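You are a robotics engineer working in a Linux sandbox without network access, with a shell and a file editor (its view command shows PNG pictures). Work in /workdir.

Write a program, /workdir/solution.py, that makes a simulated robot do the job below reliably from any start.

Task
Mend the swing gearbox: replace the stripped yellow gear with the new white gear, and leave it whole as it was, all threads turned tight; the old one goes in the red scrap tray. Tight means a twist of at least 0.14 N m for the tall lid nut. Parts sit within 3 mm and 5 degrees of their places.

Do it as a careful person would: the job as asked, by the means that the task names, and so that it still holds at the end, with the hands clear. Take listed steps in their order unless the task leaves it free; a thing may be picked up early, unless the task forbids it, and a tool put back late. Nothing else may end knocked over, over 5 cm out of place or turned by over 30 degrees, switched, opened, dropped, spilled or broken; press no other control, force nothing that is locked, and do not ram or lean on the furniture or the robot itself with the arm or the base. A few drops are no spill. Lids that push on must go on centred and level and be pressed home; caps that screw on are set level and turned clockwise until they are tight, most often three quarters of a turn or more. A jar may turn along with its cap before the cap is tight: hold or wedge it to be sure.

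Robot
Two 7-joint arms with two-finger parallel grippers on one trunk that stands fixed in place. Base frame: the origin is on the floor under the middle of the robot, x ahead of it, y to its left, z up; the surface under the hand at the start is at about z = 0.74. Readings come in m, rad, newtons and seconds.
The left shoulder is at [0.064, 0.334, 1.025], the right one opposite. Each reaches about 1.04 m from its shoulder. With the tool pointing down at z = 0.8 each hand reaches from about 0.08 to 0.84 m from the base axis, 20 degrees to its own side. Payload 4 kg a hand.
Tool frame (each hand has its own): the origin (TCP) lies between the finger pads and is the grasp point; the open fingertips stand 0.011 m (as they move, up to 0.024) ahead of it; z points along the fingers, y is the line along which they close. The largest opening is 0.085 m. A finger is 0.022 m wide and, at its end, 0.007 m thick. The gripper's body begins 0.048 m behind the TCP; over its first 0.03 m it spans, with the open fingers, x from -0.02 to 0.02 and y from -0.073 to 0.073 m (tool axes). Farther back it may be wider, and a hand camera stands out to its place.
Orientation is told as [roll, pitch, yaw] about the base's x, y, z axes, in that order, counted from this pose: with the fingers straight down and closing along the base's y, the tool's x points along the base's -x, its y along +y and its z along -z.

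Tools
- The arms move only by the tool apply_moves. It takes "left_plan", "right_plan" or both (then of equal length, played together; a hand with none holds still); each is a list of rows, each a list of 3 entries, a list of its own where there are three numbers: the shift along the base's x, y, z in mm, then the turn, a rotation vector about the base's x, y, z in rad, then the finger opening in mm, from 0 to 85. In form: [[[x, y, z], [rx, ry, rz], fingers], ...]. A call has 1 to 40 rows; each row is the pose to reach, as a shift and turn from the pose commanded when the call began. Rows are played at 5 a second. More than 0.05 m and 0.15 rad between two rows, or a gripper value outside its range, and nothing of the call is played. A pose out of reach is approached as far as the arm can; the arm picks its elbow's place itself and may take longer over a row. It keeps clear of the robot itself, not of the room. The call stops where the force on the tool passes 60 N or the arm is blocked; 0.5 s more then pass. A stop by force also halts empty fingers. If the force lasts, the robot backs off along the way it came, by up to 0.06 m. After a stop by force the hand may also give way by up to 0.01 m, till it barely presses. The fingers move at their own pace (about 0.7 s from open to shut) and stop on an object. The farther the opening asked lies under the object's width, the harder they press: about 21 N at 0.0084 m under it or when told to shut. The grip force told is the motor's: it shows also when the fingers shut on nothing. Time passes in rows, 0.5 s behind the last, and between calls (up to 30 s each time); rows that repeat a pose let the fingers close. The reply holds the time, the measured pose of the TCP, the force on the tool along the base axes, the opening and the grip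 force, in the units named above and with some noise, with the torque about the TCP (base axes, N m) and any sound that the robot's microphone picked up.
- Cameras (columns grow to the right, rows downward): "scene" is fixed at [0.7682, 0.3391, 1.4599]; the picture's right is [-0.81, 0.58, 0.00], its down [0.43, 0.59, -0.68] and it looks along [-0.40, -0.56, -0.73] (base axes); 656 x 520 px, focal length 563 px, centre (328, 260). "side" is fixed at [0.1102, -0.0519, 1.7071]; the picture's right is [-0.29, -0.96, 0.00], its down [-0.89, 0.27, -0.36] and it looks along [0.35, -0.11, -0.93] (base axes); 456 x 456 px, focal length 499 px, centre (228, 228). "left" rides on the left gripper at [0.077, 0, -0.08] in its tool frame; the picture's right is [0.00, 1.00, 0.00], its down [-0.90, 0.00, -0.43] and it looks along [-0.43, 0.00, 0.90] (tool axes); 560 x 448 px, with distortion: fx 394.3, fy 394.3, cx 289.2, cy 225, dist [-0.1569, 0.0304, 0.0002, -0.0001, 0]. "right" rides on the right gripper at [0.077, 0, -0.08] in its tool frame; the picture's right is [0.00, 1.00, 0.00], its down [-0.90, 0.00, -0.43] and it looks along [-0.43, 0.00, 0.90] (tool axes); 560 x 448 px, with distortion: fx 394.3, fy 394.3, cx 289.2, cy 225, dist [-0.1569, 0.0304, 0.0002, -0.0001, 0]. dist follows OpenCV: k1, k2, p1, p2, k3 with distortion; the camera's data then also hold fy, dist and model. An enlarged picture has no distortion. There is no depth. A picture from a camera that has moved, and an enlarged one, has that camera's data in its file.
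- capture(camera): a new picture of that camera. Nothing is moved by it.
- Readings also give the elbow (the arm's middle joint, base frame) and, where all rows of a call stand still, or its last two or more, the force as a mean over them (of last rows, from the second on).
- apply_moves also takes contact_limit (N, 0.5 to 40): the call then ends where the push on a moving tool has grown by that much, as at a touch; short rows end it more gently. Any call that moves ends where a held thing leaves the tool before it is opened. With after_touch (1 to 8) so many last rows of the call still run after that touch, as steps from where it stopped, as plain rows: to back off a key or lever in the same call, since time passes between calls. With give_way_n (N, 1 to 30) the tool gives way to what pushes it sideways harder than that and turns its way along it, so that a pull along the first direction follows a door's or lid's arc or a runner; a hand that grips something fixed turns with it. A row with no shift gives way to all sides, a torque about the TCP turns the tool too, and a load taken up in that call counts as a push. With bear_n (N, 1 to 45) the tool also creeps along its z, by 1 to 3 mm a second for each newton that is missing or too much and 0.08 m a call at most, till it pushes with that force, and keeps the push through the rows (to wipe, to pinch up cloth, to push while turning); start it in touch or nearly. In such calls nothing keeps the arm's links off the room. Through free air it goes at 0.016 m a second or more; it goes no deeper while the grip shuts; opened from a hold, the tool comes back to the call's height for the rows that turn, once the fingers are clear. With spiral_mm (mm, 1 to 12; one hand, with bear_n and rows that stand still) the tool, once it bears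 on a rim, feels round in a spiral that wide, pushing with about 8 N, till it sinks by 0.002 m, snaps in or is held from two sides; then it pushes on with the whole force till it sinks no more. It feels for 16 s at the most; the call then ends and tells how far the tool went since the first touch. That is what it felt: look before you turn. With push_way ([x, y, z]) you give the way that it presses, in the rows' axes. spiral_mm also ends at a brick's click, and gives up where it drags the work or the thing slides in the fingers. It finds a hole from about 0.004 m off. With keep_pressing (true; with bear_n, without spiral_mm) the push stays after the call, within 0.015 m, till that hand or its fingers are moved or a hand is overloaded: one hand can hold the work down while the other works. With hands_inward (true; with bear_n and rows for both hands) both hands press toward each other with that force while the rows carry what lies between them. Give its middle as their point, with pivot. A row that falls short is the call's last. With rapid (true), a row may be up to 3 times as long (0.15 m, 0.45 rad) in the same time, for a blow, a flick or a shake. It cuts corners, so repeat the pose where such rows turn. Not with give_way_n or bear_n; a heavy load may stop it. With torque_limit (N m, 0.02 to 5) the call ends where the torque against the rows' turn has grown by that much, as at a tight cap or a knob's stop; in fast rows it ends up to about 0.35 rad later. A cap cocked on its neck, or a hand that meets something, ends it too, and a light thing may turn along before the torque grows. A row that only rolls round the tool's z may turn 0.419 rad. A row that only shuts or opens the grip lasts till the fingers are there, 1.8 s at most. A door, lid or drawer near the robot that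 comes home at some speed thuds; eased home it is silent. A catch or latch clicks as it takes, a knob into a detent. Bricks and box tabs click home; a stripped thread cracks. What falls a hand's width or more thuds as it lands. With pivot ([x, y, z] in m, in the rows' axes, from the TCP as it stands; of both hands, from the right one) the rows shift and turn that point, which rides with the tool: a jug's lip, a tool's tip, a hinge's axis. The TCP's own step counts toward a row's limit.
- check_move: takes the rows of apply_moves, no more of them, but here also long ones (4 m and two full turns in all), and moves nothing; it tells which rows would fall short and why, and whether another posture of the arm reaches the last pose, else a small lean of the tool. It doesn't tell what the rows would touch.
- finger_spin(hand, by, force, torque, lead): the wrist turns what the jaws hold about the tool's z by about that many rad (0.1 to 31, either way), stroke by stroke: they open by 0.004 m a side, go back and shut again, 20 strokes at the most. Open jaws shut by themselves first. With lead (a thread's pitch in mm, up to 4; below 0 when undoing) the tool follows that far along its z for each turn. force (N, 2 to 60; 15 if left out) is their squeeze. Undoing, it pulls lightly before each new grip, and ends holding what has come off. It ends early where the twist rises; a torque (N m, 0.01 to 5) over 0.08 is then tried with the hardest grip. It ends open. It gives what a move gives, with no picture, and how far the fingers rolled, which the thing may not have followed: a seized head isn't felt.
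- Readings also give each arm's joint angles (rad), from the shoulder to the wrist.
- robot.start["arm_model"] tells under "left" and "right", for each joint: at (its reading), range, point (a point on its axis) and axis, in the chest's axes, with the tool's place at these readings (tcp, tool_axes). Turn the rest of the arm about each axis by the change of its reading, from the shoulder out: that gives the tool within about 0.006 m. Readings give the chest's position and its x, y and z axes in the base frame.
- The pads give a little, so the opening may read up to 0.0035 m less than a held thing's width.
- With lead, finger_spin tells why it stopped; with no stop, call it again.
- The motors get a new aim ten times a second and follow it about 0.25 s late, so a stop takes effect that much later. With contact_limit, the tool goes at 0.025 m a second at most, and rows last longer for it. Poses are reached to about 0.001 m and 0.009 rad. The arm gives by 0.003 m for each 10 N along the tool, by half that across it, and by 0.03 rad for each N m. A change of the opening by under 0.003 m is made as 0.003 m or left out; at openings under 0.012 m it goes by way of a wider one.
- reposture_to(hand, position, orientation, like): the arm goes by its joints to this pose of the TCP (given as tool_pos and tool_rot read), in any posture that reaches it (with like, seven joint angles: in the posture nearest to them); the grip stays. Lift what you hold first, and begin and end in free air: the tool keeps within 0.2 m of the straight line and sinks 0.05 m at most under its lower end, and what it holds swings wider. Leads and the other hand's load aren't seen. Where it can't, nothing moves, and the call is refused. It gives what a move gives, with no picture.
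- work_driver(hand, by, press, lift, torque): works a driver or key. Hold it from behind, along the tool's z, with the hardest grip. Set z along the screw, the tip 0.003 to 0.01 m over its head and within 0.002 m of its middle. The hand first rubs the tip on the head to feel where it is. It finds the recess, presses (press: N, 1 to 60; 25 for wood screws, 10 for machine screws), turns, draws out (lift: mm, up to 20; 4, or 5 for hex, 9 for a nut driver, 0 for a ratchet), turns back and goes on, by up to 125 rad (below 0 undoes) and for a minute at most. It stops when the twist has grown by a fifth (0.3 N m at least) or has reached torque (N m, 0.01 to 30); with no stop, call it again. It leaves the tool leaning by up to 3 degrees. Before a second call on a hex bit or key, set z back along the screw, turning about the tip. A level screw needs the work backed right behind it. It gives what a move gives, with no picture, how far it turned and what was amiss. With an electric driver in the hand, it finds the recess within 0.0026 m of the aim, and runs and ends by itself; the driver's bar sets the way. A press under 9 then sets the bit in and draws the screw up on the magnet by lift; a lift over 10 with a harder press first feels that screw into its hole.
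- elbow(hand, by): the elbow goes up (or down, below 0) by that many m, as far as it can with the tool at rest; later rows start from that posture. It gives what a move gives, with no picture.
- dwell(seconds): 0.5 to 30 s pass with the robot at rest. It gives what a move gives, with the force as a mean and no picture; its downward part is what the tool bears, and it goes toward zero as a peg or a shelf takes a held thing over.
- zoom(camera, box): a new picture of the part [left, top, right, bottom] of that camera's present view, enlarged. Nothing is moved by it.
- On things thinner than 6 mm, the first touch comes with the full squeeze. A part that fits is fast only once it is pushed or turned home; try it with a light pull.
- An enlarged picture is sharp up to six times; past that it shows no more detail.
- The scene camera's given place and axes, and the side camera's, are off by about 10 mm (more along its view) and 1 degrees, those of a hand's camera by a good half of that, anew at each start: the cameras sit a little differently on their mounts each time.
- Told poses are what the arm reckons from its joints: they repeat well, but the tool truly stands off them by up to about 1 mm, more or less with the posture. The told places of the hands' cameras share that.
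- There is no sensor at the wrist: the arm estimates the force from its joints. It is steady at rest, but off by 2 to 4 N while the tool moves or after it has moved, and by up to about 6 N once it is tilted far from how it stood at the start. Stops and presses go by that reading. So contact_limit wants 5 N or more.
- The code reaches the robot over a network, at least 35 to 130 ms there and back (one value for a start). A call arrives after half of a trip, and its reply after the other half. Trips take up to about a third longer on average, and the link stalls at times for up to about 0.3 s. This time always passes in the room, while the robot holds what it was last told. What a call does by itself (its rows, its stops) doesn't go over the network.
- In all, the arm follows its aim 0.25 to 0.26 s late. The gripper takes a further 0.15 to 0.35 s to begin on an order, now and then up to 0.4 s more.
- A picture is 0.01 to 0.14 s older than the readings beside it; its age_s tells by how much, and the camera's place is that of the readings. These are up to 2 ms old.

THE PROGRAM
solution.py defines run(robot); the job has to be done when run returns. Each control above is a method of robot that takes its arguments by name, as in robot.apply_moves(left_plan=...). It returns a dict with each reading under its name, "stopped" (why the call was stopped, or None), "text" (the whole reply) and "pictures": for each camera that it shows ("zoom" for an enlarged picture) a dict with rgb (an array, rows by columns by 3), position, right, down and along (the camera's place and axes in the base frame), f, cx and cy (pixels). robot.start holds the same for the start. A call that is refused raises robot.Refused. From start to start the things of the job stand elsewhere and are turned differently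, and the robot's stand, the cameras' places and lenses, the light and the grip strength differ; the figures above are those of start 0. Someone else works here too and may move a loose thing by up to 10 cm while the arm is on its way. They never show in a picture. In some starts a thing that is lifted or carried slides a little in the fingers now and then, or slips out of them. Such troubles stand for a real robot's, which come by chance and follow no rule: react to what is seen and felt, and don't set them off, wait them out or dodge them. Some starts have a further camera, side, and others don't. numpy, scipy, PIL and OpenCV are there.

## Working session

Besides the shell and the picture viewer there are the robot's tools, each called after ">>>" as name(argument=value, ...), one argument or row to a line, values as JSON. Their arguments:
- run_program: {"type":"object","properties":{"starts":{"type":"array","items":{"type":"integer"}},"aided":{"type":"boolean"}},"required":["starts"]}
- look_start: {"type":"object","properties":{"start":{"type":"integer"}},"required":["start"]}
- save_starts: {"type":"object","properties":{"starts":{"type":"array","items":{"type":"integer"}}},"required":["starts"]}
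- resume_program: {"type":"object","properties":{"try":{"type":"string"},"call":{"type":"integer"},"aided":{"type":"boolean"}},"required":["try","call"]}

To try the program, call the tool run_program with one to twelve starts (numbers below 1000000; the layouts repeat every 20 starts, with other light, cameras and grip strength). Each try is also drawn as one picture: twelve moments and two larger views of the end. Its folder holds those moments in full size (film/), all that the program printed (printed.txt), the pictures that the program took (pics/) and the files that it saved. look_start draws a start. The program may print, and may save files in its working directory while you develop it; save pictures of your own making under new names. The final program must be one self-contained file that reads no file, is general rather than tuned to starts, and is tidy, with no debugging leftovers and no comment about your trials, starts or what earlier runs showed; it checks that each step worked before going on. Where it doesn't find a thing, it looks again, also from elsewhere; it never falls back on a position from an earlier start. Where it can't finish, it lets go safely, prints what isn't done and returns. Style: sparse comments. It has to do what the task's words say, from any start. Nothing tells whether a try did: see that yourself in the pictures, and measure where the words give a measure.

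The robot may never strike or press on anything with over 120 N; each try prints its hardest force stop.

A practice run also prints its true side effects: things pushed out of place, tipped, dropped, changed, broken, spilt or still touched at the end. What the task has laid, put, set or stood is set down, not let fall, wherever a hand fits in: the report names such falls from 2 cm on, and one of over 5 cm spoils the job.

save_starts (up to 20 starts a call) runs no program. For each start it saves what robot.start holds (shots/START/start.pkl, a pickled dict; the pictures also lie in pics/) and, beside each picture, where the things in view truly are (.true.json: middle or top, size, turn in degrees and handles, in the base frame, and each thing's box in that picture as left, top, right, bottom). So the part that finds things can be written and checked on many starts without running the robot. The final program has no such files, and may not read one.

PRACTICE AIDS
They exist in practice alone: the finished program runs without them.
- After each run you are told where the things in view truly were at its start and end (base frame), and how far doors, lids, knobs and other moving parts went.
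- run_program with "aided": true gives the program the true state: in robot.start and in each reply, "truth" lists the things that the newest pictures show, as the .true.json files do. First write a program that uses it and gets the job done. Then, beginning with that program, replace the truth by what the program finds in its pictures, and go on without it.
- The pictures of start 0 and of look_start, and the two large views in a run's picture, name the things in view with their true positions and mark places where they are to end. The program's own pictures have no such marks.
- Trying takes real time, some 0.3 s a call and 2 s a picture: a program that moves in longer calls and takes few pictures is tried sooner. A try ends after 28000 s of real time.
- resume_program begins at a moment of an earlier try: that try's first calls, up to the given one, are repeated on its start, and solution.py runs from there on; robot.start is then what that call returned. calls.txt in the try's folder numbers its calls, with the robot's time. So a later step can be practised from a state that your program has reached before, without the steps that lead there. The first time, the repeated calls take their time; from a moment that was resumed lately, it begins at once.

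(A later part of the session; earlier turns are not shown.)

>>> run_program(
  starts=[0],
  aided=true,
)

```text
start 0: the program ran to its end; ended at 18 s after 12 calls; force stops 0; side effects: none; picture: runs/002_start0/film.png
truly, at the start (base frame, m): new white gear middle [0.273, -0.125, 0.75], turned -86.0 degrees; gearbox lid middle [0.39, -0.157, 0.816], turned -90.0 degrees; tall lid nut middle [0.39, -0.108, 0.822], turned -90.0 degrees; tall lid nut middle [0.39, -0.206, 0.822], turned -90.0 degrees; blue swing knob middle [0.39, -0.15, 0.851], turned -90.0 degrees; scrap top [0.413, -0.335, 0.744], turned -109.0 degrees; red scrap tray middle [0.413, -0.335, 0.754], turned -109.0 degrees; table fan motor middle [0.439, -0.147, 0.795], turned -90.0 degrees; gearbox parts board middle [0.355, 0.035, 0.75], turned -90.0 degrees; gearbox leaflet middle [0.683, -0.016, 0.873], turned -89.0 degrees
truly, at the end (base frame, m): new white gear middle [0.273, -0.125, 0.75], turned -86.0 degrees; gearbox lid middle [0.39, -0.157, 0.816], turned -90.0 degrees; tall lid nut middle [0.39, -0.108, 0.822], turned -90.0 degrees; tall lid nut middle [0.39, -0.206, 0.822], turned -90.0 degrees; blue swing knob middle [0.39, -0.15, 0.851], turned -90.0 degrees; scrap top [0.413, -0.335, 0.744], turned -109.0 degrees; table fan motor middle [0.439, -0.147, 0.795], turned -90.0 degrees; gearbox parts board middle [0.355, 0.035, 0.75], turned -90.0 degrees; gearbox leaflet middle [0.683, -0.016, 0.873], turned -89.0 degrees; red work shorts middle [0.437, 0.395, 0.767], its own corners (two of the hem, then the upper outer ends) [[0.48, 0.357, 0.741], [0.475, 0.484, 0.741], [0.477, 0.425, 0.753], [0.526, 0.395, 0.741]], the middle of its top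 edge [0.461, 0.536, 0.774], 24% lying open; red scrap tray middle [0.413, -0.335, 0.754], turned -109.0 degrees
1.90 times; it has an f, cx and cy of its own
time_s: 4.0
left_tool_pos: [0.3499, 0.3497, 1.1002]
left_tool_rot: [0.001, 0.002, 0.0]
left_contact_force: [0.2, -0.6, -0.4]
left_wrist_torque: [0.24, -0.16, 0.01]
left_grip_width: 0.0851
left_grip_force: 0.0
left_joint angles: [1.817, -0.641, 1.073, 1.759, 0.559, 1.703, 2.382]
left_elbow: [0.1279, 0.5669, 1.3659]
right_tool_pos: [0.3137, -0.337, 1.0157]
right_tool_rot: [0.0, 0.0, 0.0]
right_contact_force: [-0.8, -0.3, -0.6]
right_wrist_torque: [0.06, -0.1, -0.02]
right_grip_width: 0.0851
right_grip_force: 0.1
right_joint angles: [-1.761, -0.499, -1.136, 2.023, -0.459, 1.367, -2.365]
right_elbow: [0.0901, -0.126, 1.3919]
chest position: [0.0001, 0.0001, 1.0249]
chest axes: [[1.0, 0.0, 0.0], [0.0, 1.0, 0.0], [0.0, 0.0, 1.0]]
time_s: 16.5
left_tool_pos: [0.3499, 0.3502, 1.0999]
left_tool_rot: [0.001, 0.002, 0.0]
left_contact_force: [0.2, -1.1, 0.3]
left_wrist_torque: [0.23, -0.06, 0.13]
left_grip_width: 0.0851
left_grip_force: 0.1
left_joint angles: [1.815, -0.641, 1.073, 1.759, 0.559, 1.702, 2.384]
left_elbow: [0.1281, 0.5681, 1.365]
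right_tool_pos: [0.4199, -0.0199, 1.02]
right_tool_rot: [-0.003, -0.548, 0.002]
right_contact_force: [-1.3, -2.1, -2.7]
right_wrist_torque: [0.43, -0.62, 0.12]
right_grip_width: 0.0851
right_grip_force: 0.0
right_joint angles: [0.614, 0.26, -0.478, 1.836, 0.766, 0.937, 1.653]
right_elbow: [0.15, -0.2739, 1.4321]
chest position: [0.0001, 0.0001, 1.0249]
chest axes: [[1.0, 0.0, 0.0], [0.0, 1.0, 0.0], [0.0, 0.0, 1.0]]
{'position': array([ 0.3123, -0.0195,  1.0486]), 'right': array([-1.0e-04,  1.0e+00, -2.6e-03]), 'down': array([0.5464, 0.0023, 0.8376]), 'along': array([ 0.8376, -0.0014, -0.5464]), 'f': 744.6, 'cx': 299.0, 'cy': 87.2, 'age_s': 0.045} (445, 560, 3)
```

```bash
cd /workdir; ls runs/002_start0 runs/002_start0/*/; cat runs/002_start0/calls.txt
```

```text
runs/002_start0:
calls.txt
film
film.png
pics
printed.txt
solution.py

runs/002_start0/film/:
00_0s.png
01_0s.png
02_0s.png
03_17s.png
04_17s.png
05_17s.png
06_17s.png
07_17s.png
08_17s.png
09_18s.png
10_18s.png
11_18s.png

runs/002_start0/pics/:
000_left.json
000_left.png
000_right.json
000_right.png
000_scene.json
000_scene.png
000_side.json
000_side.png
001_zoom.json
001_zoom.png
002_zoom.json
002_zoom.png
004_zoom.json
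004_zoom.png
007_right.json
007_right.png
008_zoom.json
008_zoom.png
009_zoom.json
009_zoom.png
010_zoom.json
010_zoom.png
011_zoom.json
011_zoom.png
012_zoom.json
012_zoom.png
013_zoom.json
013_zoom.png
1 0.1 s zoom
2 0.3 s zoom
3 4.0 s reposture_to
4 4.2 s zoom
5 16.5 s reposture_to
6 16.7 s capture
7 16.8 s zoom
8 17.0 s zoom
9 17.1 s zoom
10 17.3 s zoom
11 17.5 s zoom
12 17.6 s zoom
```

View /workdir/runs/002_start0/pics/007_right.png

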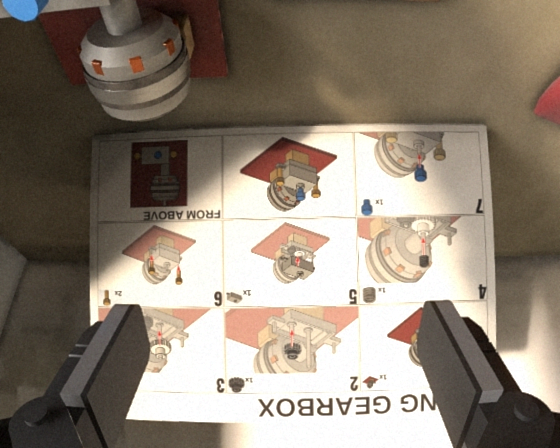

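View /workdir/runs/002_start0/pics/004_zoom.png

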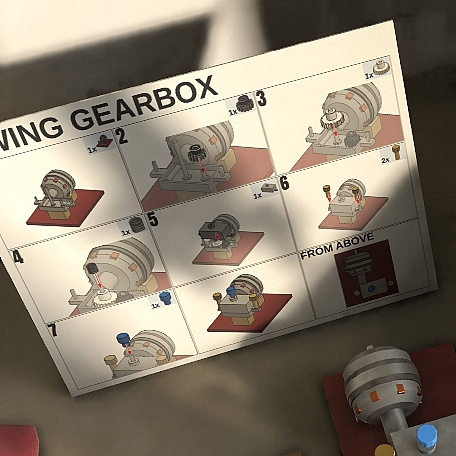

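```bash
cd /workdir; cat > solution.py <<'E'
import numpy as np
def run(robot):
    s = robot.start
    r = robot.reposture_to(hand='left', position=[0.35, 0.35, 1.1], orientation=[0,0,0])
    r = robot.reposture_to(hand='right', position=[0.45, -0.02, 1.08], orientation=[0,-0.45,0])
    r = robot.capture(camera='right')
    p = r['pictures']['right']
    # leaflet panels in the side camera
    for c in ([40,95],[97,82],[160,66],[50,147],[113,132],[182,115],[67,190],[133,170],[196,150]):
        r = robot.zoom(camera='side', box=[c[0]+5-40,c[1]+5-40,c[0]+5+40,c[1]+5+40])
E
```

```text
(no output)
```

>>> run_program(
  starts=[0],
)

```text
start 0: the program ran to its end; ended at 18 s after 12 calls; force stops 0; side effects: none; picture: runs/003_start0/film.png
truly, at the start (base frame, m): new white gear middle [0.273, -0.125, 0.75], turned -86.0 degrees; gearbox lid middle [0.39, -0.157, 0.816], turned -90.0 degrees; tall lid nut middle [0.39, -0.108, 0.822], turned -90.0 degrees; tall lid nut middle [0.39, -0.206, 0.822], turned -90.0 degrees; blue swing knob middle [0.39, -0.15, 0.851], turned -90.0 degrees; scrap top [0.413, -0.335, 0.744], turned -109.0 degrees; red scrap tray middle [0.413, -0.335, 0.754], turned -109.0 degrees; table fan motor middle [0.439, -0.147, 0.795], turned -90.0 degrees; gearbox parts board middle [0.355, 0.035, 0.75], turned -90.0 degrees; gearbox leaflet middle [0.683, -0.016, 0.873], turned -89.0 degrees
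truly, at the end (base frame, m): new white gear middle [0.273, -0.125, 0.75], turned -86.0 degrees; gearbox lid middle [0.39, -0.157, 0.816], turned -90.0 degrees; tall lid nut middle [0.39, -0.108, 0.822], turned -90.0 degrees; tall lid nut middle [0.39, -0.206, 0.822], turned -90.0 degrees; blue swing knob middle [0.39, -0.15, 0.851], turned -90.0 degrees; scrap top [0.413, -0.335, 0.744], turned -109.0 degrees; table fan motor middle [0.439, -0.147, 0.795], turned -90.0 degrees; gearbox leaflet middle [0.683, -0.016, 0.873], turned -89.0 degrees; red work shorts middle [0.437, 0.395, 0.767], its own corners (two of the hem, then the upper outer ends) [[0.48, 0.357, 0.741], [0.475, 0.484, 0.741], [0.477, 0.425, 0.753], [0.526, 0.395, 0.741]], the middle of its top edge [0.461, 0.536, 0.774], 24% lying open; gearbox parts board middle [0.355, 0.035, 0.75], turned -90.0 degrees
```

```bash
cd /workdir; cat > dev/mont.py <<'E'
import sys
from PIL import Image
def mont(files,out,cols,size=None):
    ims=[Image.open(f).convert('RGB') for f in files]
    if size: ims=[i.resize((size,int(size*i.height/i.width)),Image.LANCZOS) for i in ims]
    w=max(i.width for i in ims);h=max(i.height for i in ims)
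    rows=(len(ims)+cols-1)//cols
    M=Image.new('RGB',(w*cols,h*rows))
    for k,i in enumerate(ims): M.paste(i,((k%cols)*w,(k//cols)*h))
    M.save(out)
if __name__=='__main__':
    out=sys.argv[1];cols=int(sys.argv[2]);size=int(sys.argv[3])
    mont(sys.argv[4:],out,cols,size or None)
E
python3 dev/mont.py /tmp/m.png 3 0 runs/003_start0/pics/*zoom.png
```

```text
(no output)
```

View /tmp/m.png

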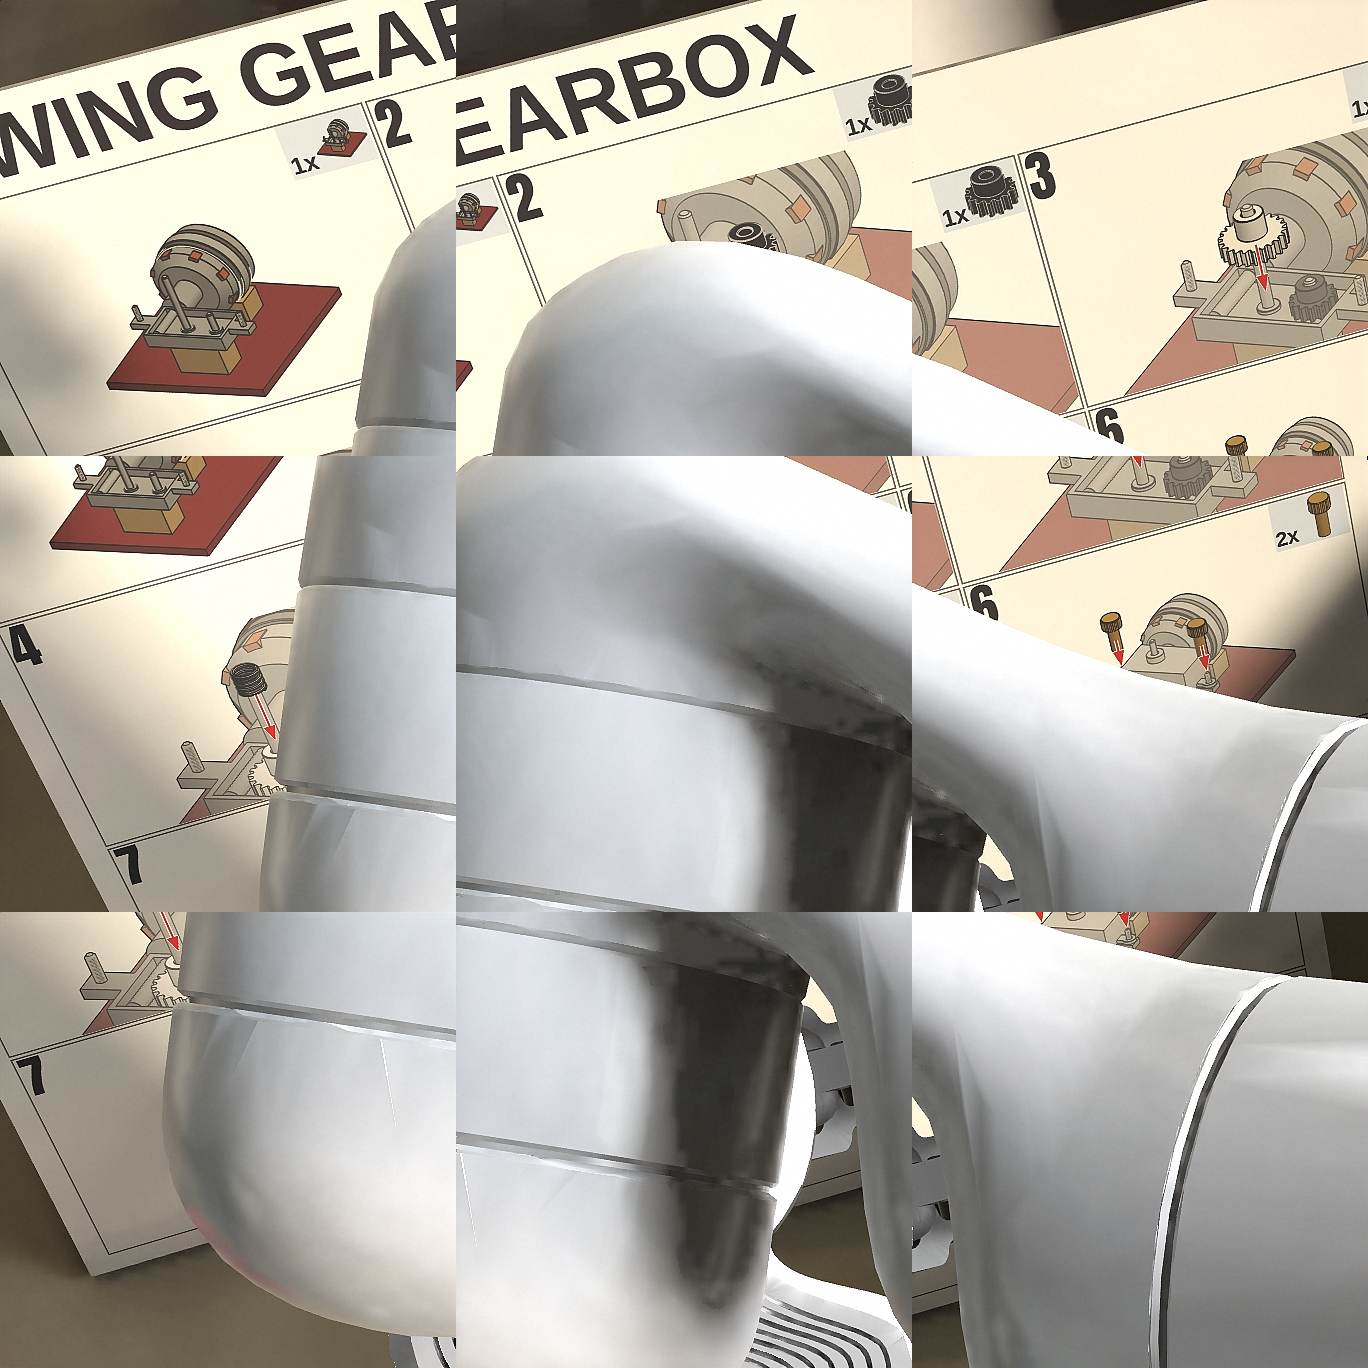

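```bash
cd /workdir; cat > solution.py <<'E'
import numpy as np
from scipy.spatial.transform import Rotation as Ro
def proj(p, X):
    d = np.array(X) - p['position']
    z = d @ p['along']
    return p['cx'] + p['f'] * (d @ p['right']) / z, p['cy'] + p['f'] * (d @ p['down']) / z
def run(robot):
    s = robot.start
    r = robot.reposture_to(hand='left', position=[0.35, 0.35, 1.1], orientation=[0,0,0])
    for c in ([40,97],[103,82],[175,66],[50,147],[118,132],[188,115],[67,190],[133,170],[196,150]):
        r = robot.zoom(camera='side', box=[c[0]+5-42,c[1]+5-42,c[0]+5+42,c[1]+5+42])
    for cam in ('side','scene'):
        u,v = proj(s['pictures'][cam], [0.40,-0.155,0.81])
        r = robot.zoom(camera=cam, box=[int(u-55),int(v-50),int(u+55),int(v+50)])
        u,v = proj(s['pictures'][cam], [0.355,0.035,0.75])
        r = robot.zoom(camera=cam, box=[int(u-80),int(v-70),int(u+80),int(v+70)])
    r = robot.reposture_to(hand='right', position=[0.39, -0.157, 0.91], orientation=[0,0,0])
    print(r['text'])
    r = robot.capture(camera='right')
    r = robot.reposture_to(hand='right', position=[0.33, -0.157, 0.86], orientation=[0,-0.6,0])
    r = robot.capture(camera='right')
    r = robot.reposture_to(hand='right', position=[0.273, -0.125, 0.81], orientation=[0,0,0])
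    r = robot.capture(camera='right')
    u,v = proj(r['pictures']['right'], [0.273,-0.125,0.75])
    r = robot.zoom(camera='right', box=[int(u-70),int(v-60),int(u+70),int(v+60)])
    r = robot.reposture_to(hand='right', position=[0.355, 0.035, 0.90], orientation=[0,0,0])
    r = robot.capture(camera='right')
E
```

```text
(no output)
```

>>> run_program(
  starts=[0],
  aided=true,
)

```text
start 0: the program crashed; ended at 8 s after 17 calls; force stops 0; side effects: none; picture: runs/004_start0/film.png
truly, at the start (base frame, m): new white gear middle [0.273, -0.125, 0.75], turned -86.0 degrees; gearbox lid middle [0.39, -0.157, 0.816], turned -90.0 degrees; tall lid nut middle [0.39, -0.108, 0.822], turned -90.0 degrees; tall lid nut middle [0.39, -0.206, 0.822], turned -90.0 degrees; blue swing knob middle [0.39, -0.15, 0.851], turned -90.0 degrees; scrap top [0.413, -0.335, 0.744], turned -109.0 degrees; red scrap tray middle [0.413, -0.335, 0.754], turned -109.0 degrees; table fan motor middle [0.439, -0.147, 0.795], turned -90.0 degrees; gearbox parts board middle [0.355, 0.035, 0.75], turned -90.0 degrees; gearbox leaflet middle [0.683, -0.016, 0.873], turned -89.0 degrees
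truly, at the end (base frame, m): new white gear middle [0.273, -0.125, 0.75], turned -86.0 degrees; gearbox lid middle [0.39, -0.157, 0.816], turned -90.0 degrees; tall lid nut middle [0.39, -0.108, 0.822], turned -90.0 degrees; tall lid nut middle [0.39, -0.206, 0.822], turned -90.0 degrees; blue swing knob middle [0.39, -0.15, 0.851], turned -90.0 degrees; scrap top [0.413, -0.335, 0.744], turned -109.0 degrees; table fan motor middle [0.439, -0.147, 0.795], turned -90.0 degrees; red scrap tray middle [0.413, -0.335, 0.754], turned -109.0 degrees; gearbox parts board middle [0.355, 0.035, 0.75], turned -90.0 degrees; gearbox leaflet middle [0.683, -0.016, 0.873], turned -89.0 degrees; red work shorts middle [0.437, 0.395, 0.767], its own corners (two of the hem, then the upper outer ends) [[0.48, 0.357, 0.741], [0.475, 0.484, 0.741], [0.477, 0.425, 0.753], [0.526, 0.395, 0.741]], the middle of its top edge [0.461, 0.536, 0.774], 24% lying open
time_s: 7.5
left_tool_pos: [0.3498, 0.3507, 1.0999]
left_tool_rot: [-0.002, 0.0, -0.002]
left_contact_force: [0.8, -0.9, 0.4]
left_wrist_torque: [0.22, -0.09, 0.08]
left_grip_width: 0.0851
left_grip_force: 0.0
left_joint angles: [1.81, -0.644, 1.072, 1.761, 0.559, 1.7, 2.389]
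left_elbow: [0.1268, 0.569, 1.3649]
right_tool_pos: [0.3906, -0.157, 0.9095]
right_tool_rot: [-0.003, 0.004, -0.002]
right_contact_force: [-2.0, 0.8, -1.2]
right_wrist_torque: [-0.07, -0.43, 0.12]
right_grip_width: 0.0851
right_grip_force: 0.0
right_joint angles: [-1.799, -0.845, -1.587, 1.925, -0.873, 1.328, -2.656]
right_elbow: [0.121, -0.0169, 1.3001]
chest position: [0.0001, 0.0001, 1.0249]
chest axes: [[1.0, 0.0, 0.0], [0.0, 1.0, 0.0], [0.0, 0.0, 1.0]]
Traceback (most recent call last):
  File "solution.py", line 20, in run
    r = robot.reposture_to(hand='right', position=[0.33, -0.157, 0.86], orientation=[0,-0.6,0])
Refused: it found no way there; nothing moved
```

```bash
cd /workdir; ls runs/004_start0/pics; python3 dev/mont.py /tmp/m.png 3 0 $(ls runs/004_start0/pics/*zoom.png | head -9);  python3 dev/mont.py /tmp/m2.png 3 0 $(ls runs/004_start0/pics/*zoom.png | tail -4) $(ls runs/004_start0/pics/*right.png | tail -1)
```

```text
000_left.json
000_left.png
000_right.json
000_right.png
000_scene.json
000_scene.png
000_side.json
000_side.png
002_zoom.json
002_zoom.png
003_zoom.json
003_zoom.png
004_zoom.json
004_zoom.png
005_zoom.json
005_zoom.png
006_zoom.json
006_zoom.png
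007_zoom.json
007_zoom.png
008_zoom.json
008_zoom.png
009_zoom.json
009_zoom.png
010_zoom.json
010_zoom.png
011_zoom.json
011_zoom.png
013_zoom.json
013_zoom.png
014_zoom.json
014_zoom.png
015_zoom.json
015_zoom.png
017_right.json
017_right.png
```

View /tmp/m.png

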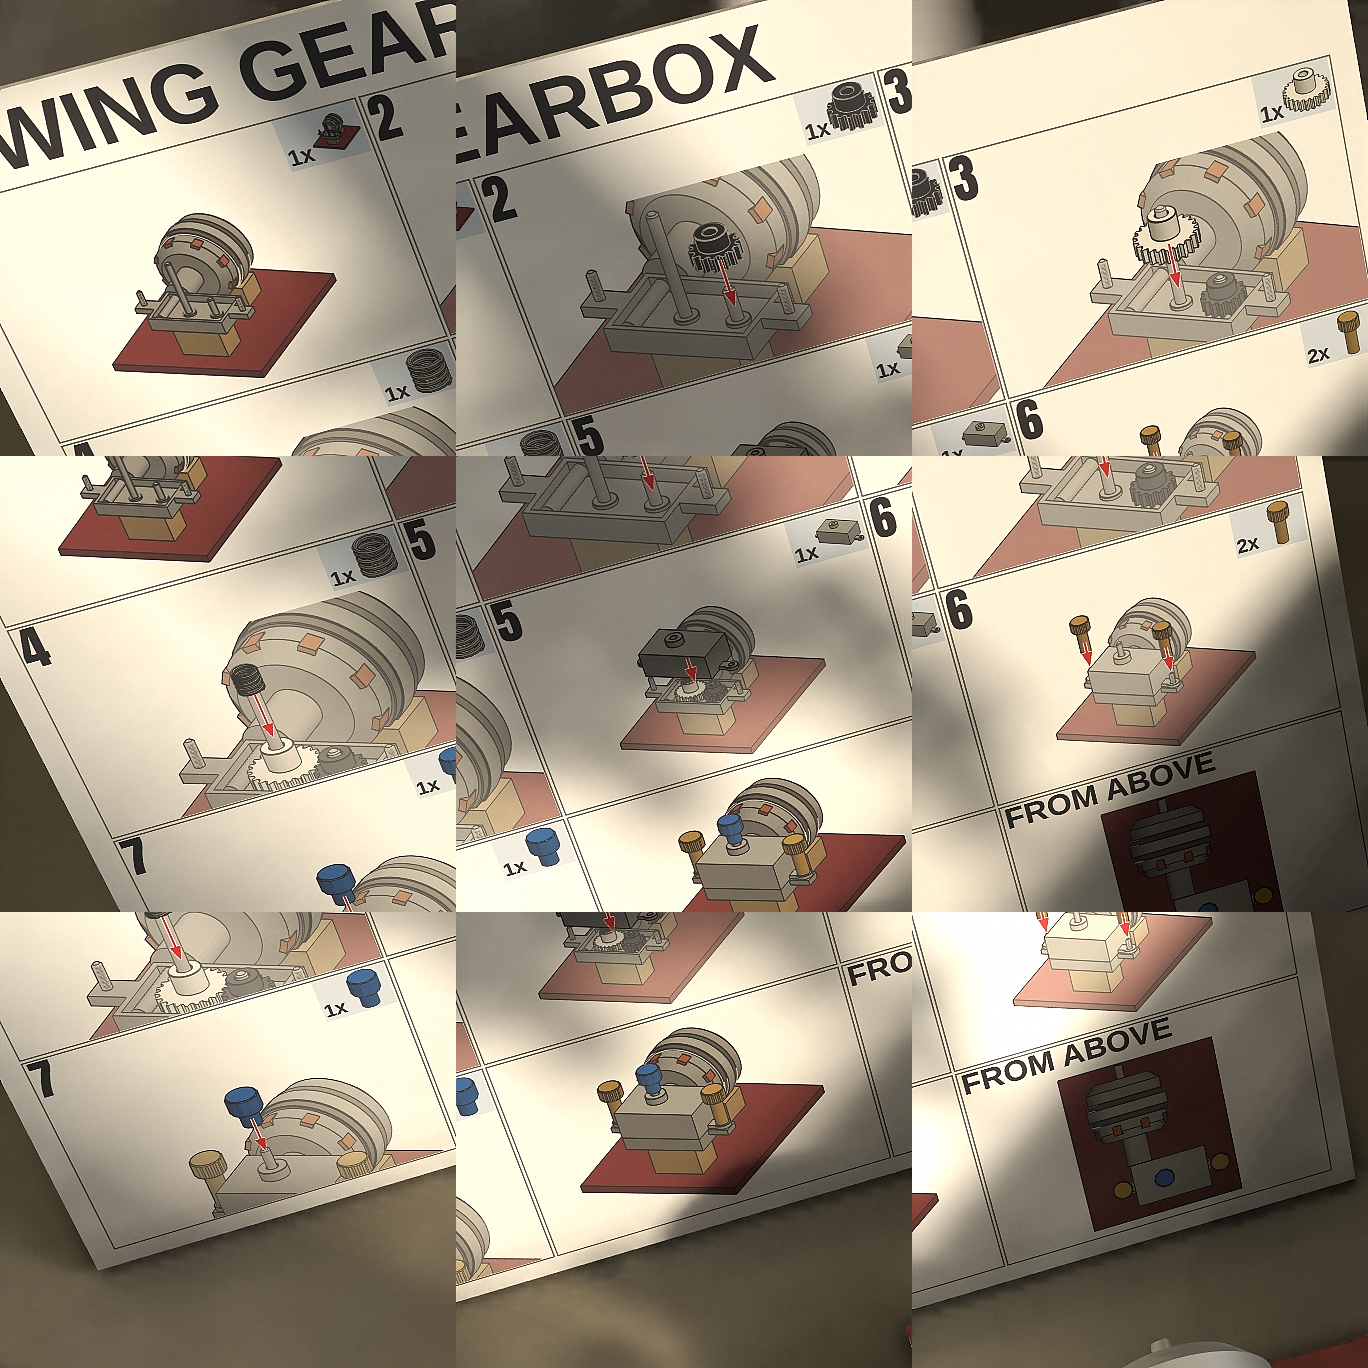

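View /tmp/m2.png

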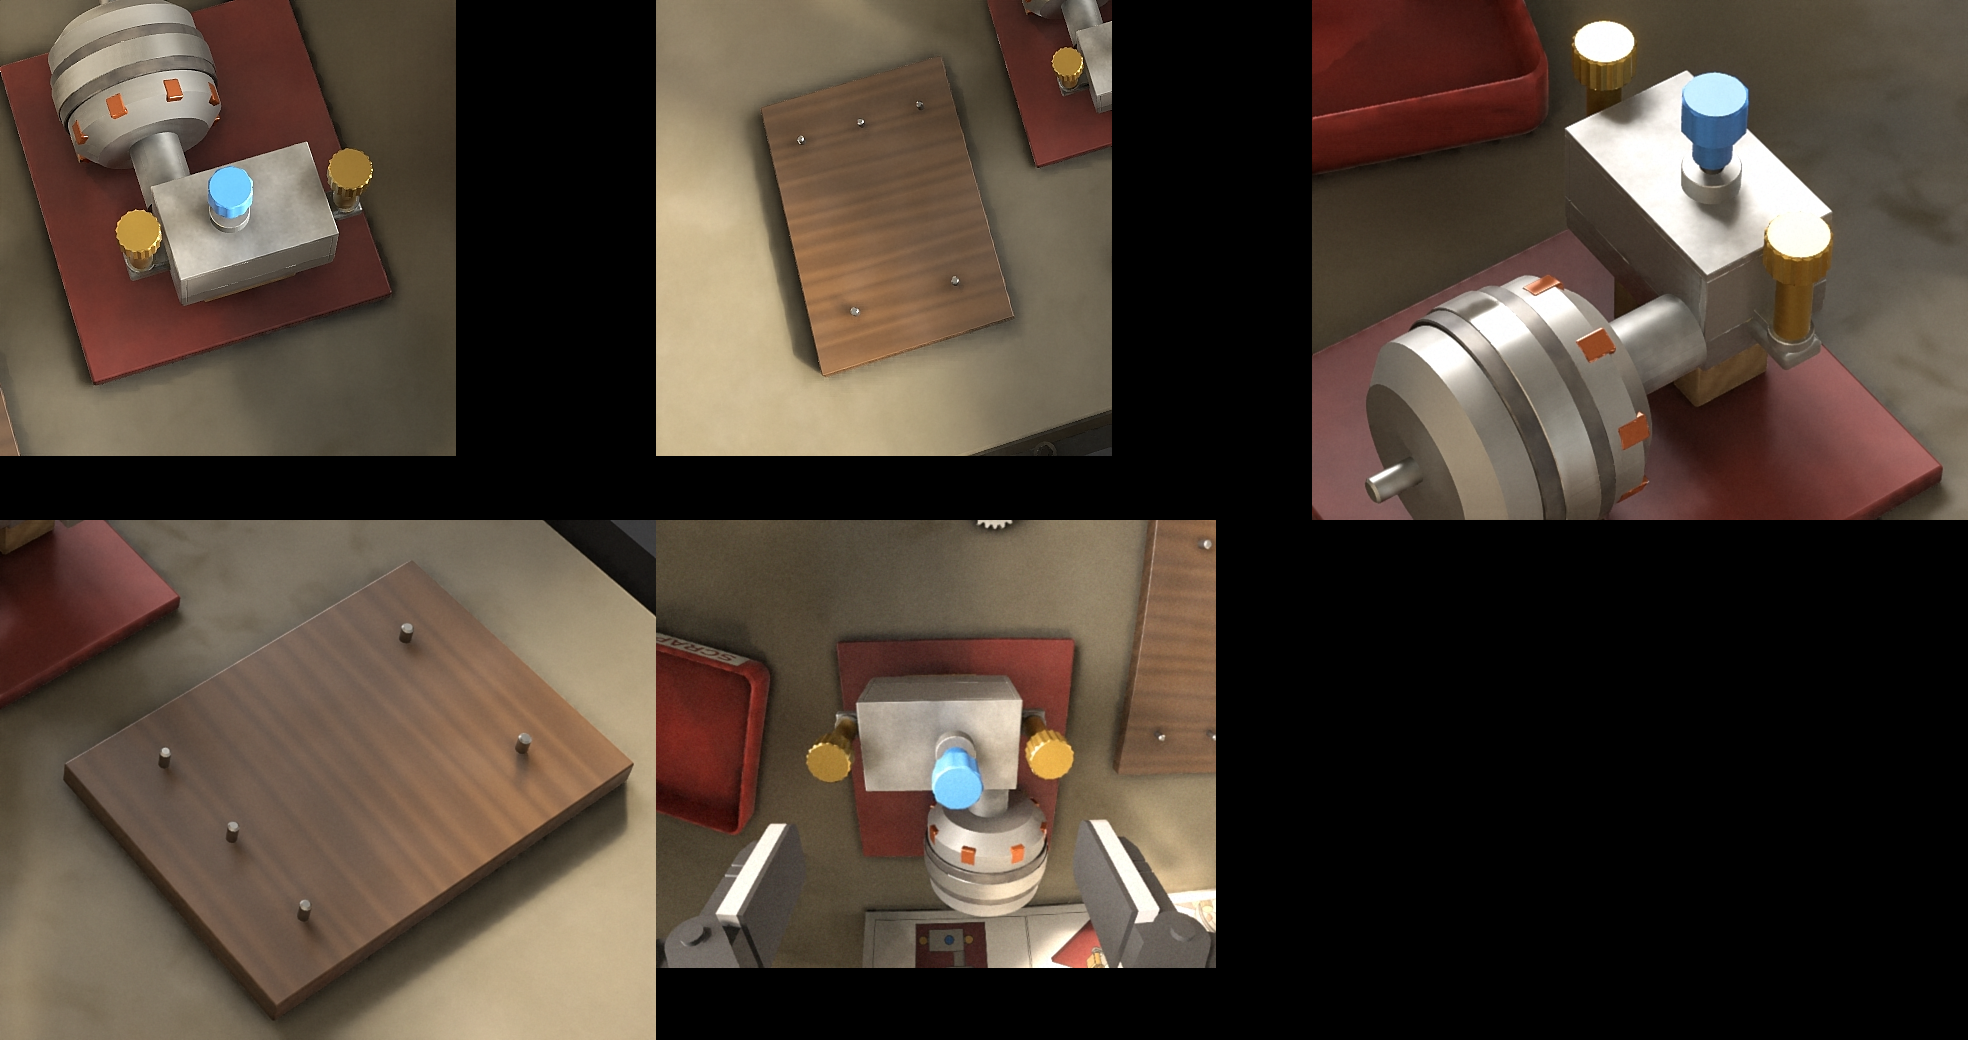

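```bash
cd /workdir; python3 dev/mont.py /tmp/m.png 5 400 $(for s in $(seq 0 19); do echo shots/$s/pics/000_scene.png; done); python3 dev/mont.py /tmp/m2.png 5 380 $(for s in $(seq 0 19); do echo shots/$s/pics/000_side.png; done)
```

```text
(no output)
```

View /tmp/m.png

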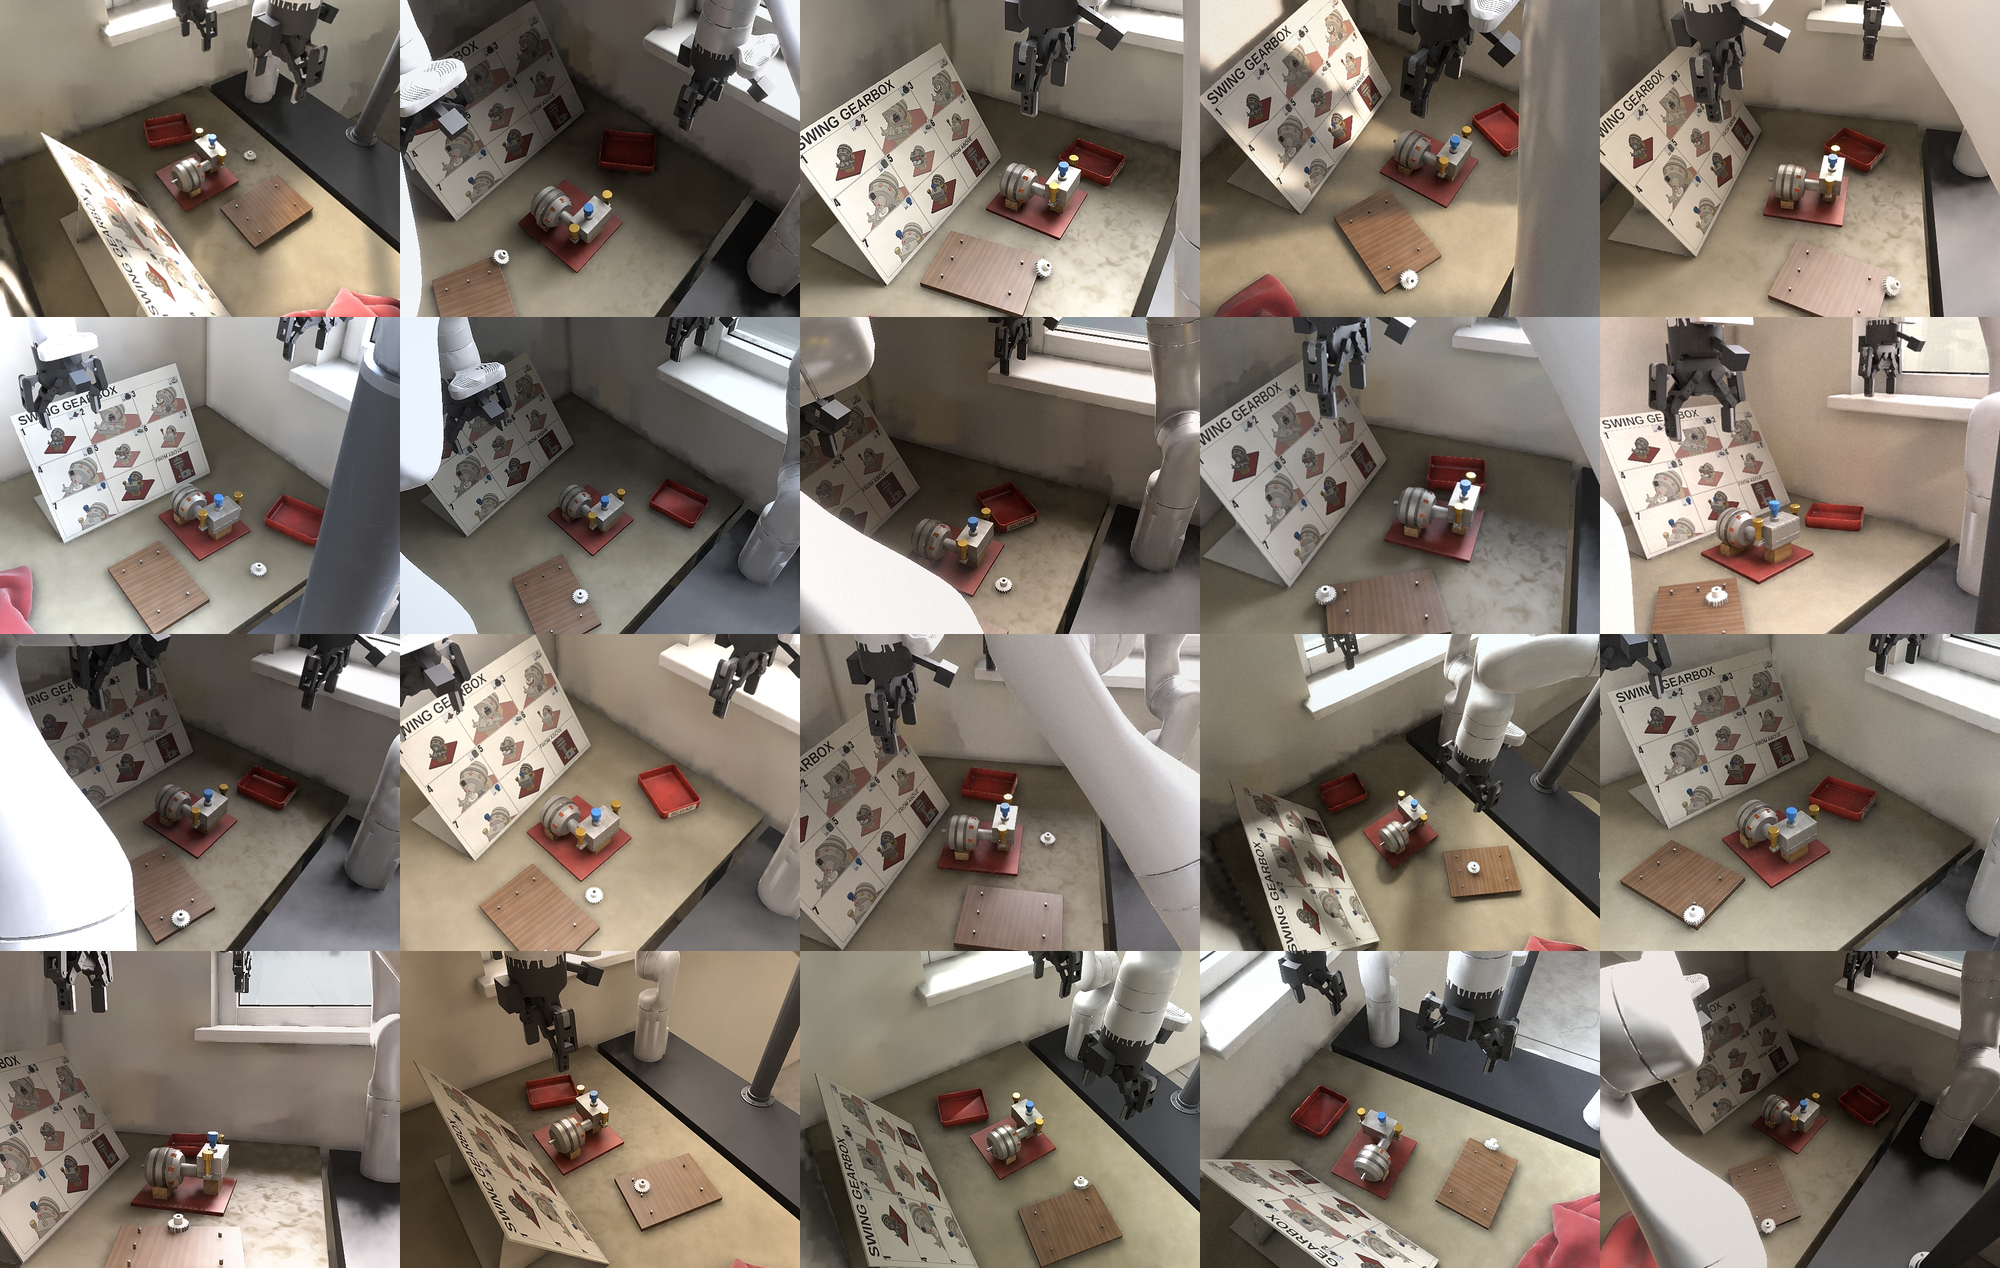

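```bash
cd /workdir; cat > dev/xlib.py <<'E'
import numpy as np, cv2, pickle
from scipy.spatial.transform import Rotation as Ro
np.set_printoptions(precision=4, suppress=True, linewidth=160)
R0 = np.diag([-1., 1., -1.])
def rpy(r=0., p=0., y=0.):
    return Ro.from_euler('xyz', [r, p, y]).as_matrix() @ R0
def proj(p, X):
    d = np.array(X) - p['position']
    z = d @ p['along']
    x, y = (d @ p['right']) / z, (d @ p['down']) / z
    if 'dist' in p:
        k = p['dist']; r2 = x*x+y*y; s = 1+k[0]*r2+k[1]*r2*r2
        x, y = x*s, y*s
    return p['cx'] + p['f'] * x, p['cy'] + p['f'] * y
class Arm:
    def __init__(s, robot, side):
        s.robot, s.side = robot, side
        s.take(robot.start); s.sync(); s.grip = s.width*1000
    def take(s, r):
        s.r = r
        s.p = np.array(r[s.side+'_tool_pos']); s.R = rpy(*r[s.side+'_tool_rot'])
        s.F = np.array(r[s.side+'_contact_force']); s.T = np.array(r[s.side+'_wrist_torque'])
        s.width = r[s.side+'_grip_width']; s.gf = r[s.side+'_grip_force']; s.q = np.array(r[s.side+'_joint angles'])
        return r
    def sync(s):
        s.cp, s.cR = s.p.copy(), s.R.copy()
    def log(s, tag=''):
        extra = [l for l in s.r['text'].split('\n') if not l.startswith(('left_','right_','chest','time_s'))]
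        print(f"{tag:12s} t={s.r['time_s']:.1f} p={s.p*1000} rot={np.array(s.r[s.side+'_tool_rot'])} F={s.F} T={s.T} w={s.width*1000:.1f} gf={s.gf} q7={s.q[6]:.2f}", s.r['stopped'] or '', ' | '.join(extra))
    def go(s, p=None, R=None, grip=None, d=None, step=0.03, hold=1, tag=None, rstep=0.14, **kw):
        p = s.cp.copy() if p is None else np.array(p, float)
        if d is not None: p = p + np.array(d)
        R = s.cR if R is None else R
        if grip is not None: s.grip = grip
        while True:
            dp = p - s.cp; rv = Ro.from_matrix(R @ s.cR.T).as_rotvec()
            n = max(1, int(np.ceil(max(np.linalg.norm(dp)/step, np.linalg.norm(rv)/rstep)-1e-9)))
            m = min(n, 40-hold)
            rows = [[list(dp*1000*i/n), list(rv*i/n), float(s.grip)] for i in range(1, m+1)]
            if m == n: rows += [rows[-1]]*hold
            r = s.take(s.robot.apply_moves(**{s.side+'_plan': rows}, **kw))
            s.cp = s.cp + dp*m/n; s.cR = Ro.from_rotvec(rv*m/n).as_matrix() @ s.cR
            if r['stopped'] or kw.get('bear_n') or kw.get('give_way_n'):
                s.sync(); break
            if m == n: break
        if tag is not None: s.log(tag)
        return r
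    def zoom(s, X, half=60, cam=None):
        cam = cam or s.side
        if cam in ('left','right'):
            R = s.R
            p = dict(position=s.p+R@[0.077,0,-0.08], right=R@[0,1,0], down=R@[-0.9028,0,-0.4302], along=R@[-0.4302,0,0.9028], f=394.3,cx=289.2,cy=225,dist=[-0.157,0.03])
            W,H = 560,448
        else:
            p = CAMS[cam]; W,H = p['size']
        u,v = proj(p, X)
        hw,hh = half, half*H/W
        u = np.clip(u,hw,W-hw); v = np.clip(v,hh,H-hh)
        return s.robot.zoom(camera=cam, box=[int(u-hw),int(v-hh),int(u+hw),int(v+hh)])
A=np.array
CAMS = dict(scene={"position": A([0.7682, 0.3391, 1.4599]), "right": A([-0.8124, 0.5831, 0.0]), "down": A([0.4256, 0.5929, -0.6836]), "along": A([-0.3986, -0.5554, -0.7298]), "f": 562.6, "cx": 328.0, "cy": 260.0,'size':(656,520)})
def truth(r, names=None):
    for t in r.get('truth', []):
        if names is None or any(n in t['name'] for n in names):
            print('     T', {k:v for k,v in t.items() if k!='box'})
E
cat > dev/mk.sh <<'E'
#!/bin/bash
cat /workdir/dev/xlib.py - > /workdir/solution.py
E
chmod +x dev/mk.sh
dev/mk.sh <<'E'
def run(robot):
    robot.reposture_to(hand='left', position=[0.35, 0.35, 1.1], orientation=[0,0,0])
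    a = Arm(robot, 'right')
    K = np.array([0.39,-0.15,0.864])
    r=a.go(K+[0,0,0.06], grip=40, tag='above')
    print(r.keys(), r['pictures'].keys())
    a.go(K+[0,0,0.010], tag='down', step=0.01)
    a.go(grip=12, tag='grip')
    a.zoom(K,100)
    for i in range(8):
        a.go(d=[0,0,0.0015], tag='pull', hold=3)
    r=a.zoom(K,100); truth(r,['knob','lid'])
    r=a.zoom(K,55,'scene')
E
```

```text
(no output)
```

>>> run_program(
  starts=[0],
  aided=true,
)

```text
start 0: the program ran to its end; ended at 22 s after 15 calls; force stops 0; side effects: gb knob is still touched; picture: runs/005_start0/film.png
truly, at the start (base frame, m): new white gear middle [0.273, -0.125, 0.75], turned -86.0 degrees; gearbox lid middle [0.39, -0.157, 0.816], turned -90.0 degrees; tall lid nut middle [0.39, -0.108, 0.822], turned -90.0 degrees; tall lid nut middle [0.39, -0.206, 0.822], turned -90.0 degrees; blue swing knob middle [0.39, -0.15, 0.851], turned -90.0 degrees; scrap top [0.413, -0.335, 0.744], turned -109.0 degrees; red scrap tray middle [0.413, -0.335, 0.754], turned -109.0 degrees; table fan motor middle [0.439, -0.147, 0.795], turned -90.0 degrees; gearbox parts board middle [0.355, 0.035, 0.75], turned -90.0 degrees; gearbox leaflet middle [0.683, -0.016, 0.873], turned -89.0 degrees
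truly, at the end (base frame, m): new white gear middle [0.273, -0.125, 0.75], turned -86.0 degrees; gearbox lid middle [0.39, -0.157, 0.816], turned -90.0 degrees; tall lid nut middle [0.39, -0.108, 0.822], turned -90.0 degrees; tall lid nut middle [0.39, -0.206, 0.822], turned -90.0 degrees; blue swing knob middle [0.39, -0.15, 0.863], turned -90.0 degrees; scrap top [0.413, -0.335, 0.744], turned -109.0 degrees; table fan motor middle [0.439, -0.147, 0.795], turned -90.0 degrees; red scrap tray middle [0.413, -0.335, 0.754], turned -109.0 degrees; gearbox parts board middle [0.355, 0.035, 0.75], turned -90.0 degrees; gearbox leaflet middle [0.683, -0.016, 0.873], turned -89.0 degrees; red work shorts middle [0.437, 0.395, 0.767], its own corners (two of the hem, then the upper outer ends) [[0.48, 0.357, 0.741], [0.475, 0.484, 0.741], [0.477, 0.425, 0.753], [0.526, 0.395, 0.741]], the middle of its top edge [0.461, 0.536, 0.774], 24% lying open
 right joints allow a turn about the tool's z of: [0.698, -6.283]
grip         t=10.0 p=[ 390.2 -150.   873.8] rot=[-0.002  0.    -0.002] F=[-2.6  1.7 -0.9] T=[-0.22 -0.36  0.11] w=19.9 gf=16.2 q7=-2.61  right joints allow a turn about the tool's z of: [0.698, -6.283]
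pull         t=11.7 p=[ 390.2 -150.   873.8] rot=[-0.002  0.    -0.002] F=[-2.3  1.8 -4.1] T=[-0.21 -0.37  0.13] w=19.9 gf=16.0 q7=-2.61  right joints allow a turn about the tool's z of: [0.698, -6.283]
pull         t=13.1 p=[ 390.  -149.9  876.9] rot=[-0.002  0.    -0.002] F=[-1.8  1.7 -1.5] T=[-0.22 -0.24 -0.11] w=19.9 gf=16.5 q7=-2.62  right joints allow a turn about the tool's z of: [0.698, -6.283] | heard: pop
pull         t=14.6 p=[ 390.  -149.7  878. ] rot=[-0.002  0.    -0.002] F=[-1.5  1.7 -1.4] T=[-0.2  -0.21 -0.18] w=19.9 gf=16.2 q7=-2.62  right joints allow a turn about the tool's z of: [0.698, -6.283]
pull         t=16.0 p=[ 390.  -149.8  879.6] rot=[-0.002  0.    -0.002] F=[-1.5  1.5 -1.9] T=[-0.2  -0.17 -0.21] w=19.9 gf=16.4 q7=-2.62  right joints allow a turn about the tool's z of: [0.698, -6.283]
pull         t=17.4 p=[ 390.2 -149.9  880.9] rot=[-0.002  0.    -0.002] F=[-1.6  1.8 -1.3] T=[-0.23 -0.24 -0.2 ] w=19.9 gf=16.4 q7=-2.62  right joints allow a turn about the tool's z of: [0.698, -6.283]
pull         t=18.9 p=[ 389.8 -150.1  882.6] rot=[-0.002  0.    -0.002] F=[-0.7  1.  -0.7] T=[-0.13 -0.05 -0.14] w=19.9 gf=17.0 q7=-2.62  right joints allow a turn about the tool's z of: [0.698, -6.283]
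pull         t=20.3 p=[ 390. -150.  885.] rot=[-0.002  0.    -0.002] F=[-0.2  1.3 -0.9] T=[-0.22 -0.01 -0.11] w=19.9 gf=15.8 q7=-2.62  right joints allow a turn about the tool's z of: [0.698, -6.283]
pull         t=21.8 p=[ 390.  -150.   885.9] rot=[-0.002  0.    -0.002] F=[ 0.1  1.1 -0.9] T=[-0.14 -0.06 -0.19] w=19.9 gf=16.6 q7=-2.63  right joints allow a turn about the tool's z of: [0.698, -6.283]
     T {'name': 'gearbox lid', 'centre': [0.39, -0.157, 0.816], 'size': [0.112, 0.046, 0.037], 'yaw': -90.0, 'tilt': 0, 'foot_top_z': [0.798, 0.835]}
     T {'name': 'tall lid nut', 'centre': [0.39, -0.108, 0.822], 'size': [0.02, 0.02, 0.04], 'yaw': -90.0, 'tilt': 0, 'foot_top_z': [0.802, 0.842]}
     T {'name': 'tall lid nut', 'centre': [0.39, -0.206, 0.822], 'size': [0.02, 0.02, 0.04], 'yaw': -90.0, 'tilt': 0, 'foot_top_z': [0.802, 0.842]}
     T {'name': 'blue swing knob', 'centre': [0.39, -0.15, 0.863], 'size': [0.02, 0.02, 0.025], 'yaw': -90.0, 'tilt': 0, 'foot_top_z': [0.851, 0.876]}
```

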